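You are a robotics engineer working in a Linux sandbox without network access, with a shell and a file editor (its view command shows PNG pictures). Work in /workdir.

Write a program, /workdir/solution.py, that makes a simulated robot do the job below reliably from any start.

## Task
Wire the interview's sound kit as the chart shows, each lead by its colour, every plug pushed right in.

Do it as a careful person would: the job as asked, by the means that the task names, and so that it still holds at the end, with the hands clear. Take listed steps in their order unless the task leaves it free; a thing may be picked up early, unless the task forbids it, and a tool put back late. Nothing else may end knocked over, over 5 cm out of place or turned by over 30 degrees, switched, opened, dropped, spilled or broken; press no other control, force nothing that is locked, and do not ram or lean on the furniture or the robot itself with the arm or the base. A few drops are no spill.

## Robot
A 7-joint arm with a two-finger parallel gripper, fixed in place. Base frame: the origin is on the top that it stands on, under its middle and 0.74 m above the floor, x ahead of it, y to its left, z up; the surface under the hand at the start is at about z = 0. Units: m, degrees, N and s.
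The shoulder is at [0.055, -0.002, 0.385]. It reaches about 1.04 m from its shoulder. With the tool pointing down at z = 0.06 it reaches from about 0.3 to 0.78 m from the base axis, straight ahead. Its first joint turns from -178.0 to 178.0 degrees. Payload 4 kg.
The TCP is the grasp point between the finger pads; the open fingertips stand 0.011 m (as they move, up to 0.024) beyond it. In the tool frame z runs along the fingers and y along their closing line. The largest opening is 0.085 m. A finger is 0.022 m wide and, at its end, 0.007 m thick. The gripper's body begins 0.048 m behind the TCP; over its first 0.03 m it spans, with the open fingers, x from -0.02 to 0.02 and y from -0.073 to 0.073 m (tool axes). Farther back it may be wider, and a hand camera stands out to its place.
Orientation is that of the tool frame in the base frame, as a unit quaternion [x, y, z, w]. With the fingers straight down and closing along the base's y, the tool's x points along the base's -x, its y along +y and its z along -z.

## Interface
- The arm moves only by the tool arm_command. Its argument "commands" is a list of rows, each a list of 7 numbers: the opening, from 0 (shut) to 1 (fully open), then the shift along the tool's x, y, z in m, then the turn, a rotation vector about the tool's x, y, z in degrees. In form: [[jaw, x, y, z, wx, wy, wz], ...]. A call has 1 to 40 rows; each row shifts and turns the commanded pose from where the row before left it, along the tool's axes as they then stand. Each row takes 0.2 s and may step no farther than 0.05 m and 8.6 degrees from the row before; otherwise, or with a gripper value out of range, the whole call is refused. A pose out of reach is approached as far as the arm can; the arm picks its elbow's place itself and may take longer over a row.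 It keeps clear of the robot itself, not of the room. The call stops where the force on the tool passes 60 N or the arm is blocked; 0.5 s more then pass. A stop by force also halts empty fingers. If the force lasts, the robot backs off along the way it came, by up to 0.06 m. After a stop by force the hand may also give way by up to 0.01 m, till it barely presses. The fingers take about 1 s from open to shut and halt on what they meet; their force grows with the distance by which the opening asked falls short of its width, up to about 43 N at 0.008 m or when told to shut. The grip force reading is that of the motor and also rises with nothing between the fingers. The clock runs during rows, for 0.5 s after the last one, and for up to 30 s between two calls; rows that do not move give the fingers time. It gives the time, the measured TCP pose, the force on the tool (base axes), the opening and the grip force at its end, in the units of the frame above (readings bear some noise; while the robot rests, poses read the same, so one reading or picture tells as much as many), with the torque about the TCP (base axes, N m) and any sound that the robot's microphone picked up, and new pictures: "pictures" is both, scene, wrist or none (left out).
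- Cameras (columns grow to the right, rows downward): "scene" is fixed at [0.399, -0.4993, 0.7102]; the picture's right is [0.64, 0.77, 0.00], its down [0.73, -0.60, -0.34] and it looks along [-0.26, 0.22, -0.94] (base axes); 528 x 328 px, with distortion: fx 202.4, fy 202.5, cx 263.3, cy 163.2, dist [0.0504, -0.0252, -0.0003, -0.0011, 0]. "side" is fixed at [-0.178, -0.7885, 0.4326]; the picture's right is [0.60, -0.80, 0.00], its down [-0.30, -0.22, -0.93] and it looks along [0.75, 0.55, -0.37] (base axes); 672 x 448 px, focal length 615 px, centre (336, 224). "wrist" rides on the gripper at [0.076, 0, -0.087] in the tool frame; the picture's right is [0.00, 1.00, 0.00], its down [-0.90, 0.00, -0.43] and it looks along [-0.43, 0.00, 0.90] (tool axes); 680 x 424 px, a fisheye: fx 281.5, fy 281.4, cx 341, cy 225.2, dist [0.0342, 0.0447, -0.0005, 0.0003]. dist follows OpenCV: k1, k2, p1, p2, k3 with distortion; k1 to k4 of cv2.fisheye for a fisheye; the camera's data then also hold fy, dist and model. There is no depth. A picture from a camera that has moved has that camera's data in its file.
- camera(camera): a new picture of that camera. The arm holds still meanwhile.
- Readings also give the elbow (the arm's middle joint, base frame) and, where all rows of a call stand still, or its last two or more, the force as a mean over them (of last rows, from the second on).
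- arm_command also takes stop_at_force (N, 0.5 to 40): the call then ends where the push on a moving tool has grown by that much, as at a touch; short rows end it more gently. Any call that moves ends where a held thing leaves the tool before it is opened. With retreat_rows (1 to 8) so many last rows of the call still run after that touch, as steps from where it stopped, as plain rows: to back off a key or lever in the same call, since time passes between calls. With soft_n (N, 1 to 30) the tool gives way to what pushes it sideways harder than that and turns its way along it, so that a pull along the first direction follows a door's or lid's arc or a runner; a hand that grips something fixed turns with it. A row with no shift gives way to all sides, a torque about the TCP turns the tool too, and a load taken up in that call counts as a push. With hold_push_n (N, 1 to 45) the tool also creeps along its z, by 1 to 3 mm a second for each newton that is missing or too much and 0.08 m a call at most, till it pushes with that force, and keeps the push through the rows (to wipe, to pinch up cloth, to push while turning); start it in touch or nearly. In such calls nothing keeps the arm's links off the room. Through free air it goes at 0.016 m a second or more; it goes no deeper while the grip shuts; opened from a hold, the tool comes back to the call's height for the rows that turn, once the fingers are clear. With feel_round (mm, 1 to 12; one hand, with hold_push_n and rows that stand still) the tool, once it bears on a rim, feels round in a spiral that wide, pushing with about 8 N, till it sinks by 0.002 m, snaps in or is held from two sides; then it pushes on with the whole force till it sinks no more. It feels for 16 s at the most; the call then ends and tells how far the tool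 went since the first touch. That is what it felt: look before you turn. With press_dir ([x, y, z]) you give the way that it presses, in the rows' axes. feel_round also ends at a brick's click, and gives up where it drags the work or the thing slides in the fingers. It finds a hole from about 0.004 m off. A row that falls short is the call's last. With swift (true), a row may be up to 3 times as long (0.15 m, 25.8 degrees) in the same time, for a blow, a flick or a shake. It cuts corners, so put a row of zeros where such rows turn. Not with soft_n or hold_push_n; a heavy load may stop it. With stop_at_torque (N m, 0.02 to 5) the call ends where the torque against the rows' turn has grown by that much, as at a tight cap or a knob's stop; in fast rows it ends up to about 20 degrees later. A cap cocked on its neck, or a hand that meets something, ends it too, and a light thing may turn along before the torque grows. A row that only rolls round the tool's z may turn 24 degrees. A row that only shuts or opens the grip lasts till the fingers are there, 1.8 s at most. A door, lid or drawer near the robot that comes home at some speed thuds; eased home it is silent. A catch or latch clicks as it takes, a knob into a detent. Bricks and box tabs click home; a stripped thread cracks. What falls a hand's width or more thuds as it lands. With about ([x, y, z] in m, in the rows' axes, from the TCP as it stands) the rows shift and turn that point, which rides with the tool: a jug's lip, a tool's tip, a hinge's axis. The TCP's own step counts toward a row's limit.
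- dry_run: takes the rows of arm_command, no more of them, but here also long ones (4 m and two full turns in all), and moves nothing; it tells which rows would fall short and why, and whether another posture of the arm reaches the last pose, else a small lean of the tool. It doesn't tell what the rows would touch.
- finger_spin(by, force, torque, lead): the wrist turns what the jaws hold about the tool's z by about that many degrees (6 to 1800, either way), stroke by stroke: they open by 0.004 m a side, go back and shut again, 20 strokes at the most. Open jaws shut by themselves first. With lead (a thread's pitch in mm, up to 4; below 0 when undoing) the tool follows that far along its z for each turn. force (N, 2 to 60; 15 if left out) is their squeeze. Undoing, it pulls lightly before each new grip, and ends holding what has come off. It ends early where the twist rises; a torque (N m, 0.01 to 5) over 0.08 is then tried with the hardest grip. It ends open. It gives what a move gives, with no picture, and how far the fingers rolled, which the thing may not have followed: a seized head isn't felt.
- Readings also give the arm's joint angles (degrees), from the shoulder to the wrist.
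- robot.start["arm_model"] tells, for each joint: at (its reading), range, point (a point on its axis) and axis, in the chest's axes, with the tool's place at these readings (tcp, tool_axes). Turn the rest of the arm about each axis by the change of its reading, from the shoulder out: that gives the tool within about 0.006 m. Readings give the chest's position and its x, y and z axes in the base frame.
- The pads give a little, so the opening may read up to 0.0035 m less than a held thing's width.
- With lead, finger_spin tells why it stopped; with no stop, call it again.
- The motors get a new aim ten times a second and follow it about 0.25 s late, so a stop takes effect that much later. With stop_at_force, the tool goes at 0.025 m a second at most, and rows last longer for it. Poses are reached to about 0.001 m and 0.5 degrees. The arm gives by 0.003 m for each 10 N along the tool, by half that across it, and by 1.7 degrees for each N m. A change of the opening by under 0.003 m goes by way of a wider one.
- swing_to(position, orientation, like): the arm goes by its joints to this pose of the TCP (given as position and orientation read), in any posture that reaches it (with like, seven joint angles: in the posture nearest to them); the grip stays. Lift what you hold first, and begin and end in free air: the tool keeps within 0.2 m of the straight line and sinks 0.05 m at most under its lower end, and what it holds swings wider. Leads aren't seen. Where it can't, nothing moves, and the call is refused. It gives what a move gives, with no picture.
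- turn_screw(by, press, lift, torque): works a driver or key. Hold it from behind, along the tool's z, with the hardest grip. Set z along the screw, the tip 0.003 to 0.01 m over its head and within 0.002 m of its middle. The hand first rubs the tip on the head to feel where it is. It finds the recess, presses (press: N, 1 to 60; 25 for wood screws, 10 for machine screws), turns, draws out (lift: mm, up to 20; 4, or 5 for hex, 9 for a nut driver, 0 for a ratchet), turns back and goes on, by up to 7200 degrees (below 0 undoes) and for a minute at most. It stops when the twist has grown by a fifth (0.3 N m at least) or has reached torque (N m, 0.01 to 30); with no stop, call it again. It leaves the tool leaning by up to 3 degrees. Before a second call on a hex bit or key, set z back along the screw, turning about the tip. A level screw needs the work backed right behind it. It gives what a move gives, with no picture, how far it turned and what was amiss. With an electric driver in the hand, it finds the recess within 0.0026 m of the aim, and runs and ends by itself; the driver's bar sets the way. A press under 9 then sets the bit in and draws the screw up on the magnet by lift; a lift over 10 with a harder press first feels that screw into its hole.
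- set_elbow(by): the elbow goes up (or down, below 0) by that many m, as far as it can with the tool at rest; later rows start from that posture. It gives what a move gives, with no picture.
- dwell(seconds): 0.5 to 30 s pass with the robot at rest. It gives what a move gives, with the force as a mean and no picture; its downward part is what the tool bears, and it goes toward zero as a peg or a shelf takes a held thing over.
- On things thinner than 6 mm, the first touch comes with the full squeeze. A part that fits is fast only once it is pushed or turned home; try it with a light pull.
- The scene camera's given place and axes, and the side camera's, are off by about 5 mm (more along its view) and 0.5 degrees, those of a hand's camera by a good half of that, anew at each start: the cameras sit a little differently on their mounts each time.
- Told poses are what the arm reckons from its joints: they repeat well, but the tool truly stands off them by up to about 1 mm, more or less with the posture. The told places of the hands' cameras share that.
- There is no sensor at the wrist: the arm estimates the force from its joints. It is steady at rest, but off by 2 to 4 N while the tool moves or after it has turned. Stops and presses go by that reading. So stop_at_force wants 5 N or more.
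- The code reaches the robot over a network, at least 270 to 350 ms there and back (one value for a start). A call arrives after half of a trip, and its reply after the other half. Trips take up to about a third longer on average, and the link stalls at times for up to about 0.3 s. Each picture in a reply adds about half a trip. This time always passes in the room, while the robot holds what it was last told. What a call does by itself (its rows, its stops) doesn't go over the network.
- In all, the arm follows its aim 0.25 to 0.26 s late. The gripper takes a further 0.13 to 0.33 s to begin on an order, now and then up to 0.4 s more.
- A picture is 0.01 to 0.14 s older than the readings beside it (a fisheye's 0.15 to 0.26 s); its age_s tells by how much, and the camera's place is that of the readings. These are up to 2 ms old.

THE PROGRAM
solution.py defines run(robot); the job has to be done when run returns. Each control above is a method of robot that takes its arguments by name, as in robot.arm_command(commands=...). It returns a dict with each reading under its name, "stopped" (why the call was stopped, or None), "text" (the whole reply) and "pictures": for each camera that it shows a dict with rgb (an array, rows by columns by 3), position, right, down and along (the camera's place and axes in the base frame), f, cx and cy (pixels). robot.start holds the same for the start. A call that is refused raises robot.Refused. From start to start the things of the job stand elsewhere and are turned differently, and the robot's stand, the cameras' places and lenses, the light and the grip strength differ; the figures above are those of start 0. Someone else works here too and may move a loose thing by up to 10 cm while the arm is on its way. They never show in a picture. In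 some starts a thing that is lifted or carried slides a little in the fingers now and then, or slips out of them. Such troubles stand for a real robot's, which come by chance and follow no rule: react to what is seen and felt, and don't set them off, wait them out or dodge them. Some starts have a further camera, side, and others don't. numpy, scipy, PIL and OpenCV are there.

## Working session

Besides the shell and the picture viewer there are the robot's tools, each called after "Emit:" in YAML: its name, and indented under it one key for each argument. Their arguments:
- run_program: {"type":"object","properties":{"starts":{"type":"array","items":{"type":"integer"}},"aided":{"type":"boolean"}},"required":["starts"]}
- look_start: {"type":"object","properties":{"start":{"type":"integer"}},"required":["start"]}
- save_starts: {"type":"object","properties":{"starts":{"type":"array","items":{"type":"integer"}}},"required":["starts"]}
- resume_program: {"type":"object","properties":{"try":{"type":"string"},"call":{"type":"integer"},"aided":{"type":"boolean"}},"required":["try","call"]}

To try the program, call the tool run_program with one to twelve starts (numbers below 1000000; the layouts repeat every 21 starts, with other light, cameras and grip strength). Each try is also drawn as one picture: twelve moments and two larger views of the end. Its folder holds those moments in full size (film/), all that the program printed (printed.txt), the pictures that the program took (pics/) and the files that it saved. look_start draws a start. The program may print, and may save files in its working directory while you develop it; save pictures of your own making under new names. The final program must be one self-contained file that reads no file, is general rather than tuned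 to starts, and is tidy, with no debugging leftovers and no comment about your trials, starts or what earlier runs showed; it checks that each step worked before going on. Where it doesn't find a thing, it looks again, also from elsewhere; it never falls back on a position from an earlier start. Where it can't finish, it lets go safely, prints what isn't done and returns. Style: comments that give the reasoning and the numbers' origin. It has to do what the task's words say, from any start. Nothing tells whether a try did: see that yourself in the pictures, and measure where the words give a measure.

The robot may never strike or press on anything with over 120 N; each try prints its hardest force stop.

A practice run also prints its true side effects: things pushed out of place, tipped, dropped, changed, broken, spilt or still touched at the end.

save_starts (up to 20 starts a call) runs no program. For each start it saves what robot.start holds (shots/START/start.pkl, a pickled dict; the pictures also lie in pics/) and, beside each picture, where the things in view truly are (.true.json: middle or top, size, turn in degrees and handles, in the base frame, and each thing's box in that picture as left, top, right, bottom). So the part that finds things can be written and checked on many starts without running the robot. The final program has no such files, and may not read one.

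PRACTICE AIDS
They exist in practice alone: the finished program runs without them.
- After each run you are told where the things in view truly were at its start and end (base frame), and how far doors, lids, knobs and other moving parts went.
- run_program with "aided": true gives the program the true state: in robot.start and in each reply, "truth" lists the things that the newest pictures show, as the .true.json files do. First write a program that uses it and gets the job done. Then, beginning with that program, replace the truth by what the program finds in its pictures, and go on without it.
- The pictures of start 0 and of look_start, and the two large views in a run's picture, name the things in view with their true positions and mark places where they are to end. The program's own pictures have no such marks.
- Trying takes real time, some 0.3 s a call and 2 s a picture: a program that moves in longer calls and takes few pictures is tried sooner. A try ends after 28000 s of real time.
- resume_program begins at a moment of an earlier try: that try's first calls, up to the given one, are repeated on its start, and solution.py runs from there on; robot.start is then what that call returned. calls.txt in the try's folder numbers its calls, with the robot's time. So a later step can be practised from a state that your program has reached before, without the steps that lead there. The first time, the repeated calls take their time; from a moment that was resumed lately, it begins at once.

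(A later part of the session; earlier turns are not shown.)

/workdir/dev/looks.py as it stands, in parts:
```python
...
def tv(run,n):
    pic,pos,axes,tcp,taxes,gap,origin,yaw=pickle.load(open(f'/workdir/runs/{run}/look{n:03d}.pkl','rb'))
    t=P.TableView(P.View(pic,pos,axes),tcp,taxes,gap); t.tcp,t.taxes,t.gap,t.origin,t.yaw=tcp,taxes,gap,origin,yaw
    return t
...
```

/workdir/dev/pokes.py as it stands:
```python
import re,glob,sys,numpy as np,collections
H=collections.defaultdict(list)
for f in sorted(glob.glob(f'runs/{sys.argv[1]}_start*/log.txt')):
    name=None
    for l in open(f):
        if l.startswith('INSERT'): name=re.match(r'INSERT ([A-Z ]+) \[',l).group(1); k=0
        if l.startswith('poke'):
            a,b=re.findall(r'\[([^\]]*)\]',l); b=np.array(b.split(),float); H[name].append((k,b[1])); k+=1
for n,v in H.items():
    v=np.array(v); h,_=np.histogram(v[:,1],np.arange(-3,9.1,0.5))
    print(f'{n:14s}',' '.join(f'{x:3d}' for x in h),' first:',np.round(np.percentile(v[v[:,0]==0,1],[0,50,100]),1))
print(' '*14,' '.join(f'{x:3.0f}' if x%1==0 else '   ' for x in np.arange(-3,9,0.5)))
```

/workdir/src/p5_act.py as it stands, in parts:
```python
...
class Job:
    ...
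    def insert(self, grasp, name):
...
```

```bash
cd /workdir && cat src/p2_kit.py && cat src/p3_leads.py
```

```text
# ------------------------------------------------------------------------ the cameras

class View:
    """A picture with its camera's place and axes (rows: right, down, along)."""

    def __init__(self, picture, position, axes):
        self.picture, self.position, self.axes = picture, position, axes
        self.rgb = np.asarray(picture['rgb'])
        self.focal = np.array([picture['f'], picture.get('fy', picture['f'])])
        self.centre = np.array([picture['cx'], picture['cy']])
        self.dist = np.array(picture.get('dist', np.zeros(5)))

    def shifted(self, offset):
        """The view with its camera shifted and turned (radians) in its own axes."""
        return View(self.picture, self.position + offset[:3] @ self.axes,
                    Rotation.from_rotvec(offset[3:]).as_matrix() @ self.axes)

    def project(self, points):
        local = (points - self.position) @ self.axes.T
        off_axis = np.linalg.norm(local[..., :2], axis=-1) + 1e-9
        angle = np.arctan2(off_axis, local[..., 2])
        if self.picture.get('model') == 'fisheye':
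            radius = angle * np.polyval([*self.dist[3::-1], 1], np.minimum(angle, 1.5) ** 2)
        else:
            # The fixed cameras only give a rough place: their radial terms are enough.
            radius = np.tan(np.minimum(angle, 1.4))
            radius = radius * np.polyval([self.dist[1], self.dist[0], 1], np.minimum(radius, 1.6) ** 2)
        return local[..., :2] * (radius / off_axis)[..., None] * self.focal + self.centre

    def sample(self, image, points):
        """The image's values where the points show, 0 outside the picture."""
        pixels = self.project(points).astype(np.float32)
        table = pixels.reshape(-1, pixels.shape[-2], 2)
        values = cv2.remap(image, table[..., 0], table[..., 1], cv2.INTER_LINEAR)
        return values.reshape(points.shape[:-1] + image.shape[2:])


# -------------------------------------------------------------------- finding the kit

def blue_and_red(rgb):
    """How much each pixel looks like the mixer's blue and the recorder's red."""
    image = cv2.GaussianBlur(rgb.astype(np.float32), (0, 0), 0.8)
    brightness = image.mean(2)
    white = np.median(image[brightness >= np.percentile(brightness, 70)], 0)
    red, green, blue = np.moveaxis(image / white + 0.03, 2, 0)
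    return (np.clip((blue / red - 1.3) / 0.4, 0, 1) * (blue > green),
            np.clip((red / np.maximum(green, blue) - 1.6) / 0.5, 0, 1))


def rough_kit(views):
    """(score, origin, yaw) at which mixer and recorder best cover the blue and the red.

    A box's inside shows in its colour from every side, so the colours are gathered at two
    heights within the boxes.  This is good to about 0.03 and 8 degrees.
    """
    step = 0.014
    table = grid(np.zeros(3), X, Y, (-0.9, 0.9), (-0.9, 0.9), step)
    maps = sum(view.sample(np.dstack(blue_and_red(view.rgb)), table + height * UP)
               for view in views for height in (0.02, 0.06)) / (2 * len(views))
    window = grid(np.zeros(3), X, Y, (-25 * step, 25 * step), (-25 * step, 25 * step), step)
    best = (0, None, None)
    for yaw in range(-180, 180, 3):
        local = (window @ turn(UP, yaw))[..., :2]
        score = 1
        for channel, (low, high) in enumerate((MIXER, RECORDER)):
            inside = ((local > low[:2]) & (local < high[:2])).all(-1).astype(np.float32)
            score = score * cv2.filter2D(maps[..., channel], -1, inside / inside.sum(),
                                         borderType=cv2.BORDER_CONSTANT)
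        if score.max() > best[0]:
            best = (score.max(), table.reshape(-1, 3)[score.argmax()], yaw)
    return best


def nut_match(view, face, step, hole_radius):
    """How well a socket fits at each point of an upright grid, and those points.

    A socket is a bright hexagon, 16.6 mm across its flats, with a dark hole.
    """
    half = round(0.0125 / step)
    a, b = np.meshgrid(*[(np.arange(-4 * half - 2, 4 * half + 2) + 0.5) * step / 4] * 2)
    nut = ((np.maximum(abs(b), 0.866 * abs(a) + 0.5 * abs(b)) < 0.0083)
           & (np.hypot(a, b) > hole_radius + 0.0005)).astype(np.float32)
    nut = cv2.resize(nut, (2 * half + 1,) * 2, interpolation=cv2.INTER_AREA)
    nut = cv2.GaussianBlur(nut, (0, 0), max(0.0005 / step, 0.8))
    image = view.sample(view.rgb.min(2).astype(np.float32), face)
    return cv2.matchTemplate(image, nut, cv2.TM_CCOEFF_NORMED), face[half:-half, half:-half]


def socket_row(view):
    """(sockets seen, origin, yaw) of the row, whose place is roughly known.

    Sockets lie at one height, so one picture places each; the spacing tells which is which.
    """
    match, face = nut_match(view, grid(np.zeros(3), X, UP, (-0.36, 0.5), (-0.06, 0.13), 0.001),
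                            0.001, 0.0025)
    rays = face[(match == maximum_filter(match, 15)) & (match > 0.6)] - view.position
    found = view.position + rays * (SOCKET_HEIGHT - view.position[2]) / rays[:, 2:]
    row = np.array(list(SOCKET_X.values()))
    best = (0, None, None)
    for left, right in itertools.permutations(found, 2):
        span = np.linalg.norm(right - left)
        if span < 0.08 or (right - left)[0] < 0.9 * span:
            continue
        for a, b in itertools.combinations(row, 2):
            if abs(b - a - span) < 0.004 + 0.03 * span:
                direction = (right - left) / (b - a)
                places = left + np.outer(row - a, direction)
                misses = np.linalg.norm(places[:, None] - found, axis=2).min(1)
                count = np.clip(1 - (misses / 0.006) ** 2, 0, 1).sum()
                if count > best[0]:
                    best = (count, (left - a * direction) * [1, 1, 0], heading_of(direction) + 90)
    return best


def socket_pixel(view, name):
    """Where a socket shows in the picture, if it shows whole within 0.012 of its place."""
    step = 0.0003
    face = grid(socket_place(name), X, UP, (-0.0246, 0.0246), (-0.0246, 0.0246), step)
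    match, face = nut_match(view, face, step, LEAD_OF[name].pin_radius)
    row, column = np.unravel_index(match[1:-1, 1:-1].argmax(), np.subtract(match.shape, 2))
    around = match[row:row + 3, column:column + 3]
    if around[1, 1] < max(0.8, around.max()):
        return None
    across, up = ((a - c) / (2 * (a - 2 * b + c) - 1e-9) for a, b, c in (around[1], around[:, 1]))
    return view.project(face[row + 1, column + 1] + step * (across * X + up * UP))


def calibrate(views):
    """(camera's offset on its mount, kit's origin, kit's yaw) from views of the sockets,
    or None if too few sockets show or they do not agree."""
    sightings = []
    for view in views:
        pixels = {name: socket_pixel(view, name) for name in SOCKET_X
                  if unit(socket_place(name) - view.position)[1] > 0.45}
        pixels = {name: pixel for name, pixel in pixels.items() if pixel is not None}
        if len(pixels) >= 2:
            sightings.append((view, np.array([socket_place(name) for name in pixels]),
                              np.array(list(pixels.values()))))
    if len(sightings) < 4:
        return None
    # Besides the mount's offset, each view may be off by the arm's own error.  The spreads
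    # (m and radians) are those of the robot's description.
    spread = np.r_[[0.003] * 3, [0.005] * 3, ([0.0003] * 3 + [0.0007] * 3) * len(sightings)]

    def misfit(values):
        origin, yaw, offsets = np.r_[values[:2], 0], values[2], values[3:].reshape(-1, 6)
        kit = turn(UP, np.degrees(yaw))
        errors = [view.shifted(offsets[0] + own).project(origin + places @ kit.T) - pixels
                  for (view, places, pixels), own in zip(sightings, offsets[1:])]
        return np.r_[np.vstack(errors).ravel() / 0.2, values[3:] / spread]

    fit = least_squares(misfit, np.zeros(3 + len(spread)), loss='soft_l1', x_scale=0.001)
    note('calib', len(sightings), sum(len(s[1]) for s in sightings), np.median(abs(fit.fun[:-len(spread)])) * 0.2, fit.x[:9] * 1e3)  #DBG
    if np.median(abs(fit.fun[:-len(spread)])) > 2:
        return None
    return fit.x[3:9], np.r_[fit.x[:2], 0], np.degrees(fit.x[2])


OVERVIEW = np.array([0, -0.15, 0.22])
# The hand crosses the chart (0.27 high) at a height that a swing may sink 0.05 from.
CROSSING_HEIGHT = 0.38
# Far and near, straight and turned views of the row: together they tell the camera's
# offset from the kit's place.
CALIBRATION_POSES = (((-0.16, -0.15, 0.22), (0, 0, 0)), ((-0.20, -0.10, 0.12), (0, 25, 0)),
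                     ((-0.08, -0.10, 0.12), (-35, 20, 0)), ((0.08, -0.10, 0.12), (35, 20, 0)),
                     ((0.28, -0.10, 0.12), (0, 20, 15)), ((0.16, -0.15, 0.22), (0, 0, 0)))


def find_kit(arm):
    """Make the kit's frame the working frame and calibrate the hand camera; True if done."""
    pictures = list(arm.robot.start['pictures'].values())
    arm.move(np.r_[arm.position[:2], CROSSING_HEIGHT])
    for bearing in (None, 0, 45, -45, 90, -90):
        if bearing is not None:
            # Look again, from the fixed camera and from above another part of the table.
            arm.move(np.r_[arm.position[:2], CROSSING_HEIGHT])
            lookout = arm.from_base(turn(UP, bearing) @ [0.45, 0, CROSSING_HEIGHT])
            arm.swing(lookout, Attitude(bearing - arm.yaw, 0, 0))
            pictures = [arm.picture('scene'), arm.picture('wrist')]
        score, origin, yaw = rough_kit([arm.view_of(picture) for picture in pictures])
        note('rough', score, origin, yaw)  #DBG
        if score < 0.1:
            continue
        arm.shift_frame(origin, yaw)
        arm.swing(np.r_[OVERVIEW[:2], CROSSING_HEIGHT], Attitude(0, 0, 0))
        arm.move(OVERVIEW)
        pictures = [arm.picture('wrist')]
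        count, origin, yaw = socket_row(arm.view_of(pictures[0]))
        note('row', count, origin, yaw)  #DBG
        if count < 4.5:
            continue
        arm.shift_frame(origin, yaw)
        for position, attitude in CALIBRATION_POSES:
            arm.move(np.array(position), Attitude(*attitude))
            pictures.append(arm.picture('wrist'))
        result = calibrate([arm.view_of(picture) for picture in pictures])
        if result:
            arm.camera_offset = result[0]
            arm.shift_frame(*result[1:])
            note('KIT', arm.origin, arm.yaw, arm.camera_offset)  #DBG
            return True
    return False
# ------------------------------------------------------------------ finding the leads

HUES = {'red': 0, 'yellow': 47, 'green': 130, 'blue': 222}
COLOURS = [lead.colour for lead in CHART]
TABLE_SPAN = (-0.48, 0.62)
# Farther than this to a camera's side, a cable is under two pixels wide.
SIGHT = 0.40
HIDDEN = np.inf


class TableView:
    """A picture of the hand camera, sorted into the leads' colours.

    share holds, for each pixel and lead, how much of that lead's colour shows there;
    clear is 1 where the pixel shows the table, not the hand or a device.
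    """

    def __init__(self, view, position, axes, gap):
        self.view = view
        rows, columns = view.rgb.shape[:2]
        clear = np.zeros((rows, columns), np.uint8)
        cv2.circle(clear, tuple(view.centre.astype(int)), int(1.14 * view.focal[0]), 1, -1)
        clear[:2] = clear[-2:] = 0
        solids = [box_points(box, 0.02) for box in DEVICES]
        solids += [box_points(box, 0.02) @ axes.T + position for box in finger_boxes(gap)]
        for points in solids:
            cv2.fillConvexPoly(clear, cv2.convexHull(view.project(points).round().astype(np.int32)), 0)
        self.clear = cv2.erode(clear, np.ones((5, 5))).astype(np.float32)

        # The table is white, which takes out the light's and the camera's colour cast.
        image = view.rgb.astype(np.float32)
        table = grid(np.zeros(3), X, Y, (-0.35, 0.5), (TABLE_FRONT + 0.02, -0.02), 0.005)
        shown = view.sample(image, table)[view.sample(self.clear, table) > 0.99]
        image /= np.median(shown, 0) if len(shown) else 255
        brightest = image.max(2)
        saturation = (brightest - image.min(2)) / (brightest + 0.08)
        hue = cv2.cvtColor(image, cv2.COLOR_RGB2HSV)[..., 0]
        # Black is told from shadow and floor by the table on both sides of it: closing the
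        # picture by 0.025, wider than a plug, leaves what lies beneath.
        size = int(0.025 * view.focal[0] / view.position[2]) | 1
        ground = cv2.morphologyEx(cv2.GaussianBlur(brightest, (0, 0), 1), cv2.MORPH_CLOSE,
                                  np.ones((size, size)))
        coloured = np.clip((saturation - 0.15) / 0.35, 0, 1)
        nearest = np.argmin([abs(wrap(hue - centre)) for centre in HUES.values()], 0)
        shares = {colour: coloured * (nearest == index) for index, colour in enumerate(HUES)}
        shares['black'] = np.clip((0.68 - brightest / (ground + 1e-3)) / 0.35, 0, 1) * (1 - coloured)
        self.clear *= ground > 0.3
        self.share = {colour: (share * self.clear).astype(np.float32) for colour, share in shares.items()}
        self.coloured = coloured * self.clear

    def evidence(self, colour, points):
        """(share of the colour, weight) at the points.  What other leads cover, or is
        hidden otherwise, has no weight."""
        share, coloured, clear = np.moveaxis(
            self.view.sample(np.dstack([self.share[colour], self.coloured, self.clear]), points), -1, 0)
        others = coloured - share * (colour != 'black')
        return share, clear * np.clip(1 - 2 * others, 0, 1)


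def sight_lines(camera, plug, points):
    """How the lines from the camera through the points pass the plug's axis: how far ahead
    of the shoulder, how far off the axis, and how far ahead they run per metre across it."""
    frame = turn(UP, plug.heading)
    points, rays = (points - plug.shoulder) @ frame, (points - camera) @ frame
    rays = rays / np.hypot(rays[..., :1], rays[..., 2:])
    nearest = points - rays * (points * rays)[..., ::2].sum(-1, keepdims=True)
    return nearest[..., 1], np.hypot(nearest[..., 0], nearest[..., 2]), abs(rays[..., 1])


def plug_outline(view, plug, points):
    """1 where the plug's coloured parts hide these points, else 0, with a pixel's blur."""
    forward, off_axis, slope = sight_lines(view.position, plug, points)
    overhang = slope * np.sqrt(np.maximum(plug.lead.radius ** 2 - off_axis ** 2, 0))
    body = np.maximum(off_axis - plug.lead.radius,
                      np.maximum(forward + COLLAR_END, -forward - BODY_END) - overhang)
    boot = np.maximum(off_axis - plug.radius_at(np.minimum(forward, -BODY_END - 0.001)), forward + 0.01)
    return 0.5 - 0.5 * np.tanh(np.minimum(body, boot) / 0.0007)


def fit_plug(table_views, plug):
    """The plug moved to where its outline best fits the pictures, and the share of the
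    outline that does not fit (HIDDEN where most of that place cannot be seen)."""
    forward = ahead(plug.heading)
    right = np.cross(forward, UP)
    side = plug.lead.radius + 0.006
    points = grid(plug.shoulder, right, forward, (-side, side), (-0.047, 0.011), 0.001)
    nearest = sorted(table_views, key=lambda table: np.linalg.norm(table.view.position - plug.middle))
    seen = [(table.view, *table.evidence(plug.lead.colour, points)) for table in nearest[:2]]

    def moved(values):
        middle = plug.middle + values[0] * right + values[1] * forward
        heading = plug.heading + np.degrees(values[2] / 0.02)
        return Plug(plug.lead, middle + ahead(heading) * BODY_END / 2, heading)

    def misfit(values):
        return np.concatenate([((plug_outline(view, moved(values), points) - share) * weight).ravel()
                               for view, share, weight in seen])

    def shown(one):
        return np.array([(plug_outline(view, one, points) * weight).sum() for view, _, weight in seen])

    area = plug_outline(seen[0][0], plug, points).sum()
    if shown(plug).max() < 0.5 * area:
        return plug, HIDDEN
    fit = least_squares(misfit, np.zeros(3), x_scale=0.001, max_nfev=15, ftol=1e-4)
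    fitted = moved(fit.x)
    if shown(fitted).max() < 0.5 * area:
        return plug, 1.0
    return fitted, 2 * fit.cost / shown(fitted).sum()


def standing_out(table_views, name):
    """How far the plug in this socket is short of home, told by where, along its top, the
    bright collar begins."""
    plug = plug_in(name)
    view = min((table.view for table in table_views), key=lambda one: np.linalg.norm(one.position - plug.middle))
    top = grid(plug.shoulder + plug.lead.radius * UP, X, Y, (-0.002, 0.002), (-0.02, 0.002), 0.0002)
    whiteness = view.sample(view.rgb.min(2).astype(np.float32), top).mean(1)
    bright = whiteness > (np.median(whiteness[:40]) + whiteness.max()) / 2
    return -COLLAR_END - top[bright.argmax(), 0, 1]


def find_plugs(table_views, lead):
    """The lead's plugs that lie on the table, the best fitting first."""
    step = 0.002
    level = grid(lead.radius * UP, X, Y, TABLE_SPAN, (TABLE_FRONT, 0), step)
    shares, weights = np.moveaxis([table.evidence(lead.colour, level) for table in table_views], 1, 0)
    weights = weights * [abs(level[..., 0] - table.view.position[0]) < SIGHT for table in table_views]
    signed = ((2 * shares - 1) * weights).sum(0) / np.maximum(weights.sum(0), 1)
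    # A plug's body is three times as wide as a cable, has bare table on both sides and
    # ahead of it, and the boot behind it.
    window = grid(np.zeros(3), X, Y, (-0.036, 0.036), (-0.036, 0.036), step)
    headings = steps(-180, 170, 10)
    scores = []
    for heading in headings:
        across, along = abs(window @ np.cross(ahead(heading), UP)), window @ ahead(heading)
        body = (across < lead.radius - 0.001) & (abs(along) < 0.012)
        sides = (abs(across - lead.radius - 0.005) < 0.002) & (abs(along) < 0.02)
        ends = (across < 0.003) & (abs(abs(along) - 0.025) < 0.007)
        kernel = 0.6 * body / body.sum() - 0.2 * sides / sides.sum() - 0.2 * ends * np.sign(along) / ends.sum()
        scores.append(cv2.filter2D(signed, -1, kernel, borderType=cv2.BORDER_CONSTANT))
    best, which = np.max(scores, 0), np.argmax(scores, 0)
    peaks = np.argwhere((best == maximum_filter(best, 5)) & (best > 0.45))
    found = []
    for row, column in sorted(peaks, key=lambda peak: -best[tuple(peak)])[:5]:
        middle, heading = level[row, column], headings[which[row, column]]
        plug, misfit = min((fit_plug(table_views, Plug(lead, middle + ahead(way) * BODY_END / 2, way))
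                            for way in (heading, heading + 180)), key=lambda pair: pair[1])
        note('  cand', lead.colour, best[row, column], misfit, plug.shoulder, plug.heading)  #DBG
        if misfit < 0.45 and all(np.linalg.norm(plug.middle - other.middle) > 0.01 for _, other in found):
            found.append((misfit, plug._replace(heading=wrap(plug.heading))))
    return [plug for _, plug in sorted(found, key=lambda pair: pair[0])]


def find_cables(table_views):
    """For each colour, the points in front of the row that have it in all views of them."""
    space = np.array([grid(height * UP, X, Y, TABLE_SPAN, (TABLE_FRONT, -0.006), 0.002)
                      for height in steps(CABLE_RADIUS, SOCKET_HEIGHT + 0.008, 0.004)])
    bits = {colour: 1 << index for index, colour in enumerate(COLOURS)}
    hidden = 1 << len(COLOURS)
    possible = np.full(space.shape[:-1], hidden - 1, np.uint8)
    witnesses = np.zeros_like(possible)
    for table in table_views:
        labels = sum(bit * (table.share[colour] > 0.25) for colour, bit in bits.items())
        labels = np.where(table.clear > 0, labels, 2 * hidden - 1).astype(np.uint8)
        near = abs(space[0, 0, :, 0] - table.view.position[0]) < SIGHT
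        column, row = np.moveaxis(table.view.project(space[:, :, near]).round().astype(int), -1, 0)
        seen = labels[row.clip(0, labels.shape[0] - 1), column.clip(0, labels.shape[1] - 1)]
        possible[:, :, near] &= seen
        witnesses[:, :, near] += seen < hidden
    return {colour: space[(possible & bit > 0) & (witnesses >= 2)] for colour, bit in bits.items()}


# Where the TCP stands for a survey.  Every place is seen from two of these, and as they
# zigzag, a cable that runs along the row shows its height too.
SURVEY_STATIONS = np.array([(-0.25, -0.16, 0.22), (-0.11, -0.11, 0.22), (0.03, -0.16, 0.22),
                            (0.17, -0.11, 0.22), (0.31, -0.16, 0.22)])


def look_along(arm, stations):
    """Views from these stations, taken from the nearer end."""
    ends = np.linalg.norm(stations[[0, -1]] - arm.position, axis=1)
    views = []
    for station in stations[::1 if ends[0] < ends[1] else -1]:
        arm.move(station, arm.within_reach(station, Attitude(0, 0, 0)), step=0.04)
        views.append(arm.look())
    return views


class Scene:
    """What a survey shows: the loose plugs, and the cables as points of each colour."""

    def __init__(self, table_views, seated):
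        self.seated = set(seated)
        self.cables = find_cables(table_views)
        self.plugs = []
        for lead in CHART:
            if self.free_sockets(lead):
                self.plugs += find_plugs(table_views, lead)[:len(self.free_sockets(lead))]
        for plug in self.plugs:
            # Points in line with a plug and the nearest camera are that plug itself.  Its
            # pin and its shadow pass for black.
            camera = min((table.view.position for table in table_views),
                         key=lambda position: np.linalg.norm(position - plug.middle))
            for colour in {plug.lead.colour, 'black'}:
                forward, off_axis, _ = sight_lines(camera, plug, self.cables[colour])
                radius = np.max([plug.radius_at(forward + more) for more in (-0.005, 0, 0.005)], 0)
                self.cables[colour] = self.cables[colour][
                    (forward > plug.lead.pin_length + 0.004) | (forward < -BOOT_END - 0.002) | (off_axis > radius + 0.0025)]
        self.fixed = np.vstack([np.zeros((0, 3))] + [plug_in(name).surface() for name in seated])

    def free_sockets(self, lead):
        return [name for name in lead.sockets if name not in self.seated]

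    def mate_of(self, plug):
        """The plug at the lead's other end, if that is home or in sight."""
        mates = [plug_in(name) for name in plug.lead.sockets if name in self.seated]
        mates += [other for other in self.plugs if other.lead == plug.lead and other is not plug]
        return mates[0] if mates else None

    def foreign_to(self, plug):
        """Points of all other plugs and of the other leads' cables."""
        return np.vstack([self.fixed] + [other.surface() for other in self.plugs if other is not plug]
                         + [self.cables[colour] for colour in COLOURS if colour != plug.lead.colour])
```

```bash
cd /workdir && cat src/p4_plan.py && cat dev/build.py dev/tally.sh dev/story.sh dev/blk.py dev/looks.py && ls runs | tail -30
```

```text
# --------------------------------------------------------------------------- planning

# For each pitch of the hand, the best first, where it holds a plug to push it in.  Held
# 0.016 behind its shoulder, a plug that is home leaves the pads 0.005 off the nut.  The
# upright grips reach farther, and hold farther back to keep the linkage off the device.
HOLDS = {12: -0.016, 18: -0.016, 6: -0.021, 24: -0.016, 0: -0.021, 30: -0.016}
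TABLE_MARGIN = 0.0006
HOVER = 0.05


class Grasp(namedtuple('Grasp', 'plug forward skew pitch roll spare')):
    """A grip on a lying plug, or on its cable, forward of the shoulder.  skew turns the
    hand against the plug; spare is the room on either side between it and the open pads."""

    @property
    def attitude(self):
        return Attitude(self.plug.heading + self.skew, self.pitch, self.roll)

    @property
    def width(self):
        under_pads = self.forward + np.linspace(-PAD_HALF_WIDTH, PAD_HALF_WIDTH, 5)
        return 2 * self.plug.radius_at(under_pads).max()

    @property
    def opening(self):
        skew = np.radians(self.skew)
        return (self.width + 2 * PAD_HALF_WIDTH * abs(np.sin(skew))) / abs(np.cos(skew)) + 2 * self.spare

    @property
    def position(self):
        """The TCP at which the shut fingers' lowest corner is just off the table."""
        axes = self.attitude.axes()
        corner = np.array([PAD_HALF_WIDTH, self.width / 2 + PAD_THICKNESS, fingertip(self.width)])
        height = TABLE_MARGIN + corner @ abs(axes[2])
        point = self.plug.at(self.forward)
        return point + axes[:, 2] * (height - point[2]) / axes[2, 2]

    @property
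    def hover(self):
        return self.position - HOVER * self.attitude.axes()[:, 2]

    def meets(self, points):
        """Which points the hand, coming down along its fingers, takes between the pads,
        lands on with them, or brushes with what is farther up."""
        x, y, z = ((points - self.position) @ self.attitude.axes()).T
        x, outward, up = abs(x), abs(y) - self.opening / 2, fingertip(self.opening) - z
        in_line = x < PAD_HALF_WIDTH + 0.002
        between = in_line & (outward < -0.001)
        under = in_line & ~between & (outward < PAD_THICKNESS + 0.001)
        brushed = ((in_line & (outward < 0.018) & (up > 0.007))
                   | ((x < 0.022) & (outward < 0.037) & (up > 0.032)))
        return between, under, brushed & ~between & ~under


def cost_of(option):
    return option[0]


def nearby(points, plug):
    return points[np.linalg.norm(points - plug.middle, axis=1) < 0.12]


def insertion_attitude(arm, pitch, name):
    """The least rolled attitude in which a plug gripped with this pitch goes home."""
    for roll in sorted(steps(-10, 44, 2), key=abs):
        attitude = Attitude(0, pitch, roll)
        position = plug_in(name).at(HOLDS[pitch]) - fingertip(0.012) * attitude.axes()[:, 2]
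        if (arm.can_stand(position, attitude) and arm.reaches(position + [0, -0.06, 0.03], attitude)):
            return attitude
    return None


def clean_grasp(arm, scene, plug, name):
    """(cost, grasp) that takes the plug alone and lets it be put into that socket, or None.

    The less the hand leans, the more of the pads bears on the plug.
    """
    points = nearby(np.vstack([scene.foreign_to(plug), scene.cables[plug.lead.colour]]), plug)
    forward, aside = plug.local(points)
    # What lies under a plug tilts it, and what lies over it would be lifted along.
    crossing = (forward > -BOOT_END + 0.004) & (forward < plug.lead.pin_length + 0.001)
    if (crossing & (aside < plug.radius_at(forward) + 0.005)).sum() > 2:
        return None
    pitches = [pitch for pitch in HOLDS if insertion_attitude(arm, pitch, name)]
    choices = sorted((abs(pitch - 12) / 100 + abs(roll) / 40 + 0.1 * (spare < 0.004), pitch, roll, spare)
                     for pitch in pitches for roll in (0, 4, -4, 8, -8, 12) for spare in (0.004, 0.0025))
    for cost, pitch, roll, spare in choices:
        grasp = Grasp(plug, HOLDS[pitch], 0, pitch, roll, spare)
        between, under, brushed = grasp.meets(points)
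        if ((between | under).sum() <= 2 and not np.any(grasp.meets(scene.fixed))
                and arm.can_stand(grasp.position, grasp.attitude)):
            return cost + 0.2 * brushed.any(), grasp
    return None


def moving_grasps(arm, scene, plug, tried):
    """The best few (cost, grasp) that are good enough to move the plug along the table.

    A cable that hangs over the place may come between the fingers: it springs back when
    they let go.  Grips like those already tried count as worse.
    """
    foreign, own = nearby(scene.foreign_to(plug), plug), nearby(scene.cables[plug.lead.colour], plug)
    low = foreign[:, 2] < 0.012
    places = {-0.016: 0, -0.028: 0.1, -0.043: 0.3, -0.058: 0.5, -0.075: 0.7, -0.095: 0.9}
    if plug.lead.pin_length > 2 * PAD_HALF_WIDTH:
        places[0.016] = 0.3
    best = {}
    for forward, skew, pitch, roll, spare in itertools.product(
            places, (0, 35, -35, -np.copysign(180, plug.heading)), (8, 0, 20, 32, 44, -12, -24, -36),
            (0, 8, -8, 12, 18), (0.006, 0.003)):
        grasp, kind = Grasp(plug, forward, skew, pitch, roll, spare), (skew, pitch < 0)
        # Rolled, the lower finger lands first, and the upper one barely gets below the
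        # middle of a plug at 18 degrees, or of anything thinner at 8.
        thick = -BODY_END < forward < 0
        cost = (places[forward] + abs(pitch - 8) / 100 + min(abs(skew), 40) / 100 + 0.05 * (spare < 0.006)
                + abs(roll) / 40 + 0.5 * (abs(roll) > 12 * thick)
                + sum(0.25 + 0.5 * (one[2:5] == grasp[2:5]) for one in tried if one.forward == forward))
        if ((abs(roll) > 8 and not thick) or (kind in best and cost > best[kind][0])
                or not arm.reaches(grasp.position, grasp.attitude) or np.any(grasp.meets(scene.fixed))):
            continue
        between, under, _ = grasp.meets(foreign)
        own_between, own_under, _ = grasp.meets(own)
        if forward < -BOOT_END - 0.005 and not own_between.any():
            continue
        cost += (min(((between | under) & low).sum() + own_under.sum(), 20) / 10
                 + min((under & ~low).sum(), 20) / 50 + 0.2 * between.any())
        if (kind not in best or cost < best[kind][0]) and hand_is_clear(grasp.position, grasp.attitude):
            best[kind] = (cost, grasp)
    return sorted(best.values(), key=cost_of)[:4]


def cable_course(plug, mate):
    """About where the stiff cable runs between two plugs: a curve of its length that
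    leaves both in line.  Without a mate, only its straight beginning is known."""
    if mate is None:
        return np.array([plug.at(-back) for back in steps(0, 0.13, 0.005)])
    t = np.linspace(0, 1, 60)[:, None]
    curves = [(1 - t) ** 3 * plug.tail + 3 * (1 - t) ** 2 * t * plug.at(-BOOT_END - handle)
              + 3 * (1 - t) * t ** 2 * mate.at(-BOOT_END - handle) + t ** 3 * mate.tail
              for handle in steps(0.02, 0.26, 0.02)]
    curve = min(curves, key=lambda one: abs(np.linalg.norm(np.diff(one, axis=0), axis=1).sum() - CABLE_LENGTH))
    return np.vstack([plug.shoulder, plug.middle, curve])


Insertion = namedtuple('Insertion', 'cost grasp name course hindered')


def insertions(arm, scene):
    """All insertions that can be done now, each with the plugs that it would make hard to grip."""
    found = [(clean_grasp(arm, scene, plug, name), name)
             for plug in scene.plugs for name in scene.free_sockets(plug.lead)]
    found = [(*choice, name) for choice, name in found if choice]
    awkward = [plug for plug in scene.plugs if all(grasp.plug is not plug for _, grasp, _ in found)]
    options = []
    for cost, grasp, name in found:
        plug, home = grasp.plug, plug_in(name)
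        mate = scene.mate_of(plug)
        start, end = plug.middle[0], SOCKET_X[name]
        cost += 2 * abs(end - start)
        if len(scene.free_sockets(plug.lead)) == 2:
            # Rather finish a lead than begin one, and keep its loop free of twists.
            cost += 0.3
            if mate:
                cost += 0.5 * ((start < mate.middle[0]) != (name == plug.lead.sockets[0]))
                cost += 0.5 * (min(start, end) < mate.middle[0] < max(start, end))
        # Once home, the plug is in the hand's way to those that lie close to it, and its
        # cable hangs over others.  Near the mate that is the mate's own cable.
        cost += 0.7 * any(other.plug is not plug and np.any(other.meets(home.surface())) for _, other, _ in found)
        course = cable_course(home, mate)
        hindered = [other for other in scene.plugs if other is not plug and (
            level_distance(np.array([other.middle, other.tip]),
                           course[:len(course) // 3 if other is mate else None]).min() < 0.018
            or any(other is one for one in awkward) and np.linalg.norm(other.middle - home.middle) < 0.085)]
        options.append(Insertion(cost + len(hindered), grasp, name, course, hindered))
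    return options


def better_place(arm, scene, grasp, least_way, keep_off=None):
    """(cost, the same grasp with its plug at least that far off) for a near place that is
    free, within easy reach and off the points keep_off; None if there is none."""
    plug, mate = grasp.plug, scene.mate_of(grasp.plug)
    # The shutting pads turn the plug parallel to themselves.
    skew = 180 * round(grasp.skew / 180)
    straight = plug.heading + grasp.skew - skew
    straight -= np.clip(straight, -50, 50)
    middles = grid(plug.middle * [1, 0, 1], X, Y, (-0.21, 0.21), (-0.175, -0.075), 0.01).reshape(-1, 3)
    middles, headings = np.tile(middles, (3, 1)), np.repeat(straight + np.array([0, -20, -40]), len(middles))
    forward = np.array([ahead(heading) for heading in headings])
    lengthwise = middles[:, None] + forward[:, None] * np.array([[-0.025], [-0.01], [0.005], [0.02]])
    taken = np.vstack([scene.foreign_to(plug)] + [cable_course(mate, None)] * bool(mate)
                      + [keep_off] * (keep_off is not None))
    room = level_distance(lengthwise, taken).min(1) if len(taken) else np.ones(len(middles))
    way = np.linalg.norm(middles - plug.middle, axis=1)
    own = [SOCKET_X[name] for name in scene.free_sockets(plug.lead)]
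    others = [x for name, x in SOCKET_X.items() if name not in scene.seated and x not in own]
    costs = (4 * way + 100 * np.maximum(0.03 - room, 0) + 2 * abs(middles[:, :1] - own).min(1)
             + 0.15 * (abs(middles[:, :1] - others) < 0.02).any(1) + 5 * (way < least_way)
             + abs(headings - straight) / 150)
    if mate:
        # Taken across its mate, the plug would twist the lead into a loop that springs back.
        across = ahead(mate.heading - 90)
        costs += 4 * ((middles - mate.middle) @ across * ((plug.middle - mate.middle) @ across) < 0)
        if mate.shoulder[2] > 0.02:
            # The cable must stay slack, or it would pull the other plug out.
            costs += 10 * (np.linalg.norm(lengthwise[:, 0] - mate.tail, axis=1) > 0.75 * CABLE_LENGTH)
    for index in np.argsort(costs):
        if costs[index] > (8 if keep_off is None else 2):
            break
        there = Plug(plug.lead, middles[index] + forward[index] * BODY_END / 2, headings[index])
        placed = grasp._replace(plug=there, skew=skew)
        # Let go, the plug may spring some of the way back.
        sprung = Plug(plug.lead, there.shoulder + 0.015 * unit(plug.middle - there.middle),
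                      there.heading + np.clip(plug.heading - there.heading, -15, 15))
        later = [Grasp(one, HOLDS[12], 0, 12, 8, 0.004) for one in (there, sprung)]
        if all(arm.can_stand(one.position, one.attitude) and not np.any(one.meets(scene.fixed))
               for one in later + [placed]):
            return costs[index], placed
    return None


Shift = namedtuple('Shift', 'cost grasp placed')


def shifts(arm, scene, plug, tried, keep_off):
    """Ways to move the plug to a better place.  If it has sprung back from earlier tries,
    it is taken farther."""
    options = []
    for cost, grasp in moving_grasps(arm, scene, plug, tried):
        place = better_place(arm, scene, grasp, 0.03 + 0.015 * (len(tried) % 4), keep_off)
        if place:
            options.append(Shift(cost + place[0] / 2 + 0.5 * len(tried), grasp, place[1]))
    return options
import sys,glob
final='--final' in sys.argv
text='\n\n'.join(open(f).read().rstrip('\n')+'\n' for f in sorted(glob.glob('/workdir/src/p*.py')))
if final: text=''.join(l for l in text.splitlines(True) if not l.rstrip().endswith('#DBG'))
open('/workdir/dev/prog.py','w').write(text)
extra=[a for a in sys.argv[1:] if a.endswith('.py')]
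open('/workdir/solution.py','w').write(text+''.join('\n\n'+open(e).read() for e in extra))
#!/bin/bash
for d in runs/$1_*; do echo "${d:5} ins $(grep -c ^INSERT $d/log.txt) fail $(grep -c ^FAILED $d/log.txt) shift $(grep -c ^SHIFT $d/log.txt) pokes $(grep -c ^poke $d/log.txt) pull $(grep -c ^pull $d/log.txt) scenes $(grep -c ^SCENE $d/log.txt) stops $(grep -c 'stopped in' $d/log.txt) short: $(grep ^inspect $d/log.txt | awk '{if(m==""||$NF>m)m=$NF; if($(NF-6)>0){} } END{printf "%.1f (%d)", m, NR}')"; done
#!/bin/bash
# one line per step: look number, scene, action, result
awk '/^   look/{n=$2} /^SCENE/{printf "\n#%s %s\n     ", n, $0} /^(SHIFT|INSERT|FAILED)/{printf "%s ", $0} /^hover/{printf "| h %.2f ", $2} /^grip/{printf "| g %s/%s ", $3, $2}' runs/$1/log.txt | sed "s/np.float64//g; s/  */ /g; s/'//g; s/SCENE //; s/green/G/g; s/black/K/g; s/blue/B/g; s/yellow/Y/g; s/red/R/g; s/, / /g; s/ 0.00[67] *\]/]/g"; echo
"""print the n-th block(s) of a log starting with a pattern: blk.py run pattern n [maxlines]"""
import sys,re
lines=open(f'/workdir/runs/{sys.argv[1]}/log.txt').read().replace('np.float64','').splitlines()
idx=[i for i,l in enumerate(lines) if re.match(sys.argv[2],l)]
for n in map(int,sys.argv[3].split(',')):
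    i=idx[n]; out=[]
    for j,l in enumerate(lines[i:]):
        if j and (l.startswith('SCENE') or l.startswith('  cand') or l.startswith('inspect')): break
        l=re.sub(r' +',' ',l).replace("{'stop_at_force': ",'{')
        out.append(l[:175])
    out=out[:-10] if len(out)>12 else out
    m=int(sys.argv[4]) if len(sys.argv)>4 else 40
    print('\n'.join(out[:m])); print('---')
import pickle,sys,os,glob,numpy as np
sys.path.insert(0,'/workdir/dev'); os.makedirs('/tmp/scratch',exist_ok=True)
import prog as P
P.note=lambda *a:None
def tv(run,n):
    pic,pos,axes,tcp,taxes,gap,origin,yaw=pickle.load(open(f'/workdir/runs/{run}/look{n:03d}.pkl','rb'))
    t=P.TableView(P.View(pic,pos,axes),tcp,taxes,gap); t.tcp,t.taxes,t.gap,t.origin,t.yaw=tcp,taxes,gap,origin,yaw
    return t
def last(run): return len(glob.glob(f'/workdir/runs/{run}/look*.pkl'))
006_start0
006_start14
007_start0
007_start14
007_start16
007_start3
008_start1
008_start10
008_start11
008_start12
008_start13
008_start2
008_start30
008_start4
008_start5
008_start6
008_start7
008_start8
009_start15
009_start17
009_start18
009_start19
009_start20
009_start21
009_start24
009_start28
009_start32
009_start35
009_start37
009_start51
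```

```bash
cd /workdir && for r in 009_start21 009_start19 009_start17 009_start24; do echo "== $r"; grep -nE "^(INSERT|FAILED|poke|push|pull|grip)|look" runs/$r/log.txt | awk '/INSERT/{blk=""} {blk=blk"\n"$0} /FAILED/{print blk}' | grep -v "^$" | cut -c1-150 | head -40; done
```

```text
== 009_start21
184:INSERT GUEST OUT [-0.1916 -0.0712  0.007 ] (-0.016, 0, 12, 0, 0.004)
186:   look 36
190:grip 0.014 0.0135 [ 0.2476 -1.1345  0.546 ]
191:   look 37
193:   look 38
196:poke [ 0.5165  0.     -0.0236] [1.4 3.  1.2]
199:poke [ 0.5165  0.     -1.8236] [ 1.3  1.2 -2.1]
202:poke [0.5165 0.     1.7764] [0.5 9.8 2.4]
204:push 24 [ 0.9 13.9  2.1] False
206:push 34 [ 0.5 25.1 -1.2] False
208:pull [ 0.7 21.1  0.8]
214:FAILED GUEST OUT
234:INSERT GUEST OUT [-0.1916 -0.0743  0.007 ] (-0.016, 0, 12, 0, 0.004)
236:   look 44
240:grip 0.014 0.0135 [ 0.4979  0.1363 -0.354 ]
241:   look 45
243:   look 46
246:poke [ 0.5165  0.     -0.0236] [1.5 2.6 1.2]
249:poke [ 0.5165  0.     -1.8236] [ 1.4  1.2 -2.3]
252:poke [0.5165 0.     1.7764] [ 0.7 10.2  2.9]
254:push 24 [ 0.9 13.2  2.2] False
256:push 34 [ 0.9 19.1  0.5] False
258:pull [ 0.6 19.1  0.7]
264:FAILED GUEST OUT
== 009_start19
312:INSERT MIXER OUT [ 0.0689 -0.0918  0.006 ] (-0.016, 0, 12, 0, 0.004)
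314:   look 66
318:grip 0.012 0.0118 [0.3286 0.6444 0.5374]
319:   look 67
321:   look 68
324:poke [ 0.3426  0.     -0.0438] [0.3 7.9 0.9]
326:push 24 [0.4 9.9 0.7] False
328:push 34 [ 0.3 11.5  0.6] False
330:pull [ 0.2 11.5  1.1]
336:FAILED MIXER OUT
== 009_start17
== 009_start24
```

```bash
cd /workdir && python3 dev/blk.py 009_start21 "INSERT GUEST" 0,2 40; python3 dev/pokes.py 009 | tail -30
```

```text
INSERT GUEST OUT [-0.1916 -0.0712 0.007 ] (-0.016, 0, 12, 0, 0.004)
 cmd 21 t 245.8 [-184.2 -86. 75.6] [31.9 11.9 -0.2] [0.3, -1.4, -0.5] 0.0225 
 look 36
hover 0.018 [-0.5284 -0.753 0. ] -0.5694 [-0.8452 -1.6672 0.3386]
 cmd 13 {12} t 249.9 [-189.4 -77.4 26.7] [31.4 11.9 -0.2] [0.5, 0.5, 0.6] 0.0225 
 cmd 2 t 251.8 [-189.3 -77.5 26.9] [31.4 11.9 -0.2] [0.3, 0.3, 1.2] 0.0135 
grip 0.014 0.0135 [ 0.2476 -1.1345 0.546 ]
 look 37
 cmd 24 {12} t 258.5 [-160.4 -59.7 59.5] [ 0.4 11.8 -0.1] [-0.1, -0.4, -1.0] 0.0135 
 look 38
 cmd 3 t 260.5 [-159.5 -55.5 58.5] [-0.1 11.8 -0.2] [-0.6, -0.6, -0.3] 0.0135 
 cmd 8 {24} t 263.0 [-158.8 -47.9 59.8] [-0.1 11. 0.5] [-3.3, -13.6, 1.6] 0.0135 
poke [ 0.5165 0. -0.0236] [1.4 3. 1.2]
 cmd 3 t 264.5 [-159.5 -55.5 55.8] [-0. 12.1 0.2] [-0.4, 0.6, -0.6] 0.0135 
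 cmd 8 {24} t 267.0 [-159. -49.6 56.8] [-0.2 10.7 0.5] [-3.3, -15.4, 2.1] 0.0135 
poke [ 0.5165 0. -1.8236] [ 1.3 1.2 -2.1]
 cmd 3 t 268.5 [-159.6 -54.9 58.9] [-0.1 11.9 -0.1] [0.6, 0.2, -1.0] 0.0135 
 cmd 8 {24} t 271.0 [-159.5 -41.4 60.2] [-0.1 11.9 -0.1] [-0.7, -4.9, 3.7] 0.0135 
poke [0.5165 0. 1.7764] [0.5 9.8 2.4]
 cmd 17 {24} t 273.8 [-159.5 -36.8 61.2] [-0.4 10.5 0. ] [-0.2, -0.5, -1.2] 0.0135 stopped in row 10: the force on the tool changed by as much as was asked; the commanded po 
push 24 [ 0.9 13.9 2.1] False
 cmd 19 {34} t 277.3 [-159.7 -25.2 58.9] [-0.2 9.4 -0. ] [2.4, 12.8, -2.0] 0.0141 stopped in row 13: the force on the tool changed by as much as was asked; the commanded po 
push 34 [ 0.5 25.1 -1.2] False
 cmd 3 t 278.8 [-159.4 -30. 59. ] [-0.1 11.5 -0. ] [1.0, 11.5, -6.1] 0.0141 
pull [ 0.7 21.1 0.8]
 cmd 12 t 282.1 [-158.6 -86.4 60.3] [-0.1 11.2 0.2] [0.8, 1.9, 1.2] 0.0141 
 cmd 28 {12} t 288.5 [-189.9 -76.4 28.6] [31.1 12.1 0.2] [-0.2, 1.2, -1.8] 0.0141 
 cmd 2 t 289.8 [-190.1 -76.4 29.7] [31.1 12.1 0.2] [0.3, 0.5, -3.2] 0.0141 
 cmd 2 t 291.4 [-190. -76.4 29.7] [31.1 12.1 0.2] [-0.2, 0.5, -2.5] 0.0216 
 cmd 8 t 293.9 [-185.1 -85.8 151.8] [31.1 12. 0.1] [-0.6, 1.7, -2.7] 0.0216 
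FAILED GUEST OUT
---
INSERT GUEST OUT [-0.1673 -0.1043 0.007 ] (-0.016, 0, 12, 0, 0.004)
 cmd 20 t 669.0 [-158.7 -118.3 75.2] [32.5 12. 0.1] [-1.5, -1.0, 0.7] 0.0225 
 look 96
hover 0.0127 [-1.3448 -0.3315 0. ] -0.2301 [ 0.2446 -0.9318 -0.0614]
 cmd 13 {12} t 673.1 [-165.9 -109.6 26.8] [32.5 12. 0.1] [1.2, 1.4, -0.5] 0.0225 
 cmd 2 t 675.0 [-165.8 -109.5 26.7] [32.3 12. 0.1] [1.1, 0.3, -0.6] 0.0135 
grip 0.014 0.0135 [ 0.1405 -0.526 0.346 ]
 look 97
 cmd 24 {12} t 681.7 [-159.6 -59.3 58.1] [ 0.2 11.8 0. ] [-1.4, 1.1, -0.3] 0.0135 
 look 98
 cmd 3 t 683.8 [-159.2 -54.7 57.7] [ 0.2 12. 0. ] [-0.9, 2.5, -0.1] 0.0135 
 cmd 8 {24} t 686.3 [-159.5 -39.6 59. ] [-0.1 12.1 -0.1] [-0.9, -4.0, 5.6] 0.0135 
poke [ 0.5165 0. -0.2057] [ 0.5 11.1 1.4]
 cmd 17 {24} t 689.3 [-159.6 -31. 58.4] [-0.5 11.4 0.1] [-1.3, -4.2, -4.2] 0.0135 stopped in row 11: the force on the tool changed by as much as was asked; the commanded po 
push 24 [ 0.9 19.4 0.2] False
 cmd 17 {34} t 693.6 [-159.2 -16.6 57.6] [-0.3 8.1 0.3] [-15.2, -29.1, 1.2] 0.0141 snap
push 34 [ 1.1 32.6 -3.5] True
 cmd 2 t 694.9 [-159.2 -17.7 56.6] [ 0.2 12. 0. ] [0.3, -0.2, -4.5] 0.0135 
 cmd 2 t 697.0 [-159.2 -17.7 56.6] [ 0.1 11.9 0.1] [0.0, 2.8, 1.8] 0.0216 
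 cmd 7 t 699.3 [-159.4 -29.7 150.6] [ 0.6 12.8 -0.2] [-0.7, 0.5, 1.6] 0.0216 
---
MIXER MIC B      0   0   0   0   0   0   0   0   0   0   0   0   0   0   0   0   0   0   0   0   0   0   0   0  first: [10.2 11.  11.2]
GUEST OUT        0   0   0   0   0   0   0   0   2   0   0   1   1   0   0   0   0   0   0   0   0   0   0   0  first: [ 2.6 10.7 11.5]
MIXER POWER      0   0   0   0   0   0   0   0   0   0   0   0   0   0   2   6   4   0   0   0   0   0   0   0  first: [4.1 4.8 5.3]
RECORDER IN      0   0   0   0   0   0   0   0   0   0   0   0   0   0   0   0   0   0   0   1   5   5   1   0  first: [6.6 7.4 8.1]
HOST OUT         0   0   0   0   0   0   0   1   0   0   1   0   0   0   0   0   0   0   0   0   0   0   0   0  first: [ 2.  10.7 11.1]
MIXER MIC A      0   0   0   0   0   0   0   0   7   0   1   0   0   0   0   0   0   0   0   0   0   0   0   0  first: [ 1.2 10.9 11.3]
RECORDER OUT     0   0   0   0   0   0   0   0   0   0   0   0   0   0   0   0   0   0   0   3   3   6   0   0  first: [6.5 7.4 7.8]
SPEAKER IN       0   0   0   0   0   0   0   0   0   0   0   0   0   0   0   0   0   0   4   2   3   3   0   0  first: [6.  7.  7.7]
MIXER OUT        0   0   0   0   0   0   0   0   0   0   0   0   0   0   0   0   0   0   0   0   3   5   4   0  first: [7.  7.7 9.1]
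BATTERY POWER    0   0   0   0   0   0   0   0   0   0   0   0   1   0   5   2   4   0   0   0   0   0   0   0  first: [3.3 4.4 5.1]
                -3      -2      -1       0       1       2       3       4       5       6       7       8    
```

```bash
cd /workdir/dev && cat > /tmp/scratch/ih.py <<'E'
import sys; sys.path.insert(0,'/workdir/dev')
from looks import *
import cv2
items=[a.split(':') for a in sys.argv[1:]]
ims=[]
for run,n in items:
    t=tv(run,int(n))
    rgb=t.view.rgb
    c=rgb[140:330,270:412]
    c=cv2.resize(c,None,fx=3,fy=3,interpolation=cv2.INTER_CUBIC)
    cv2.putText(c,f'{run[4:]}:{n}',(5,20),0,0.6,(255,0,255),2)
    ims.append(c)
rows=[np.hstack(ims[i:i+4]+[np.zeros_like(ims[0])]*(4-len(ims[i:i+4]))) for i in range(0,len(ims),4)]
cv2.imwrite('/tmp/scratch/ih.png',np.vstack(rows)[...,::-1])
E
python3 /tmp/scratch/ih.py 009_start21:37 009_start21:38 009_start21:45 009_start21:46 009_start19:67 009_start19:68 009_start21:7 009_start21:8
```

```text
(no output)
```

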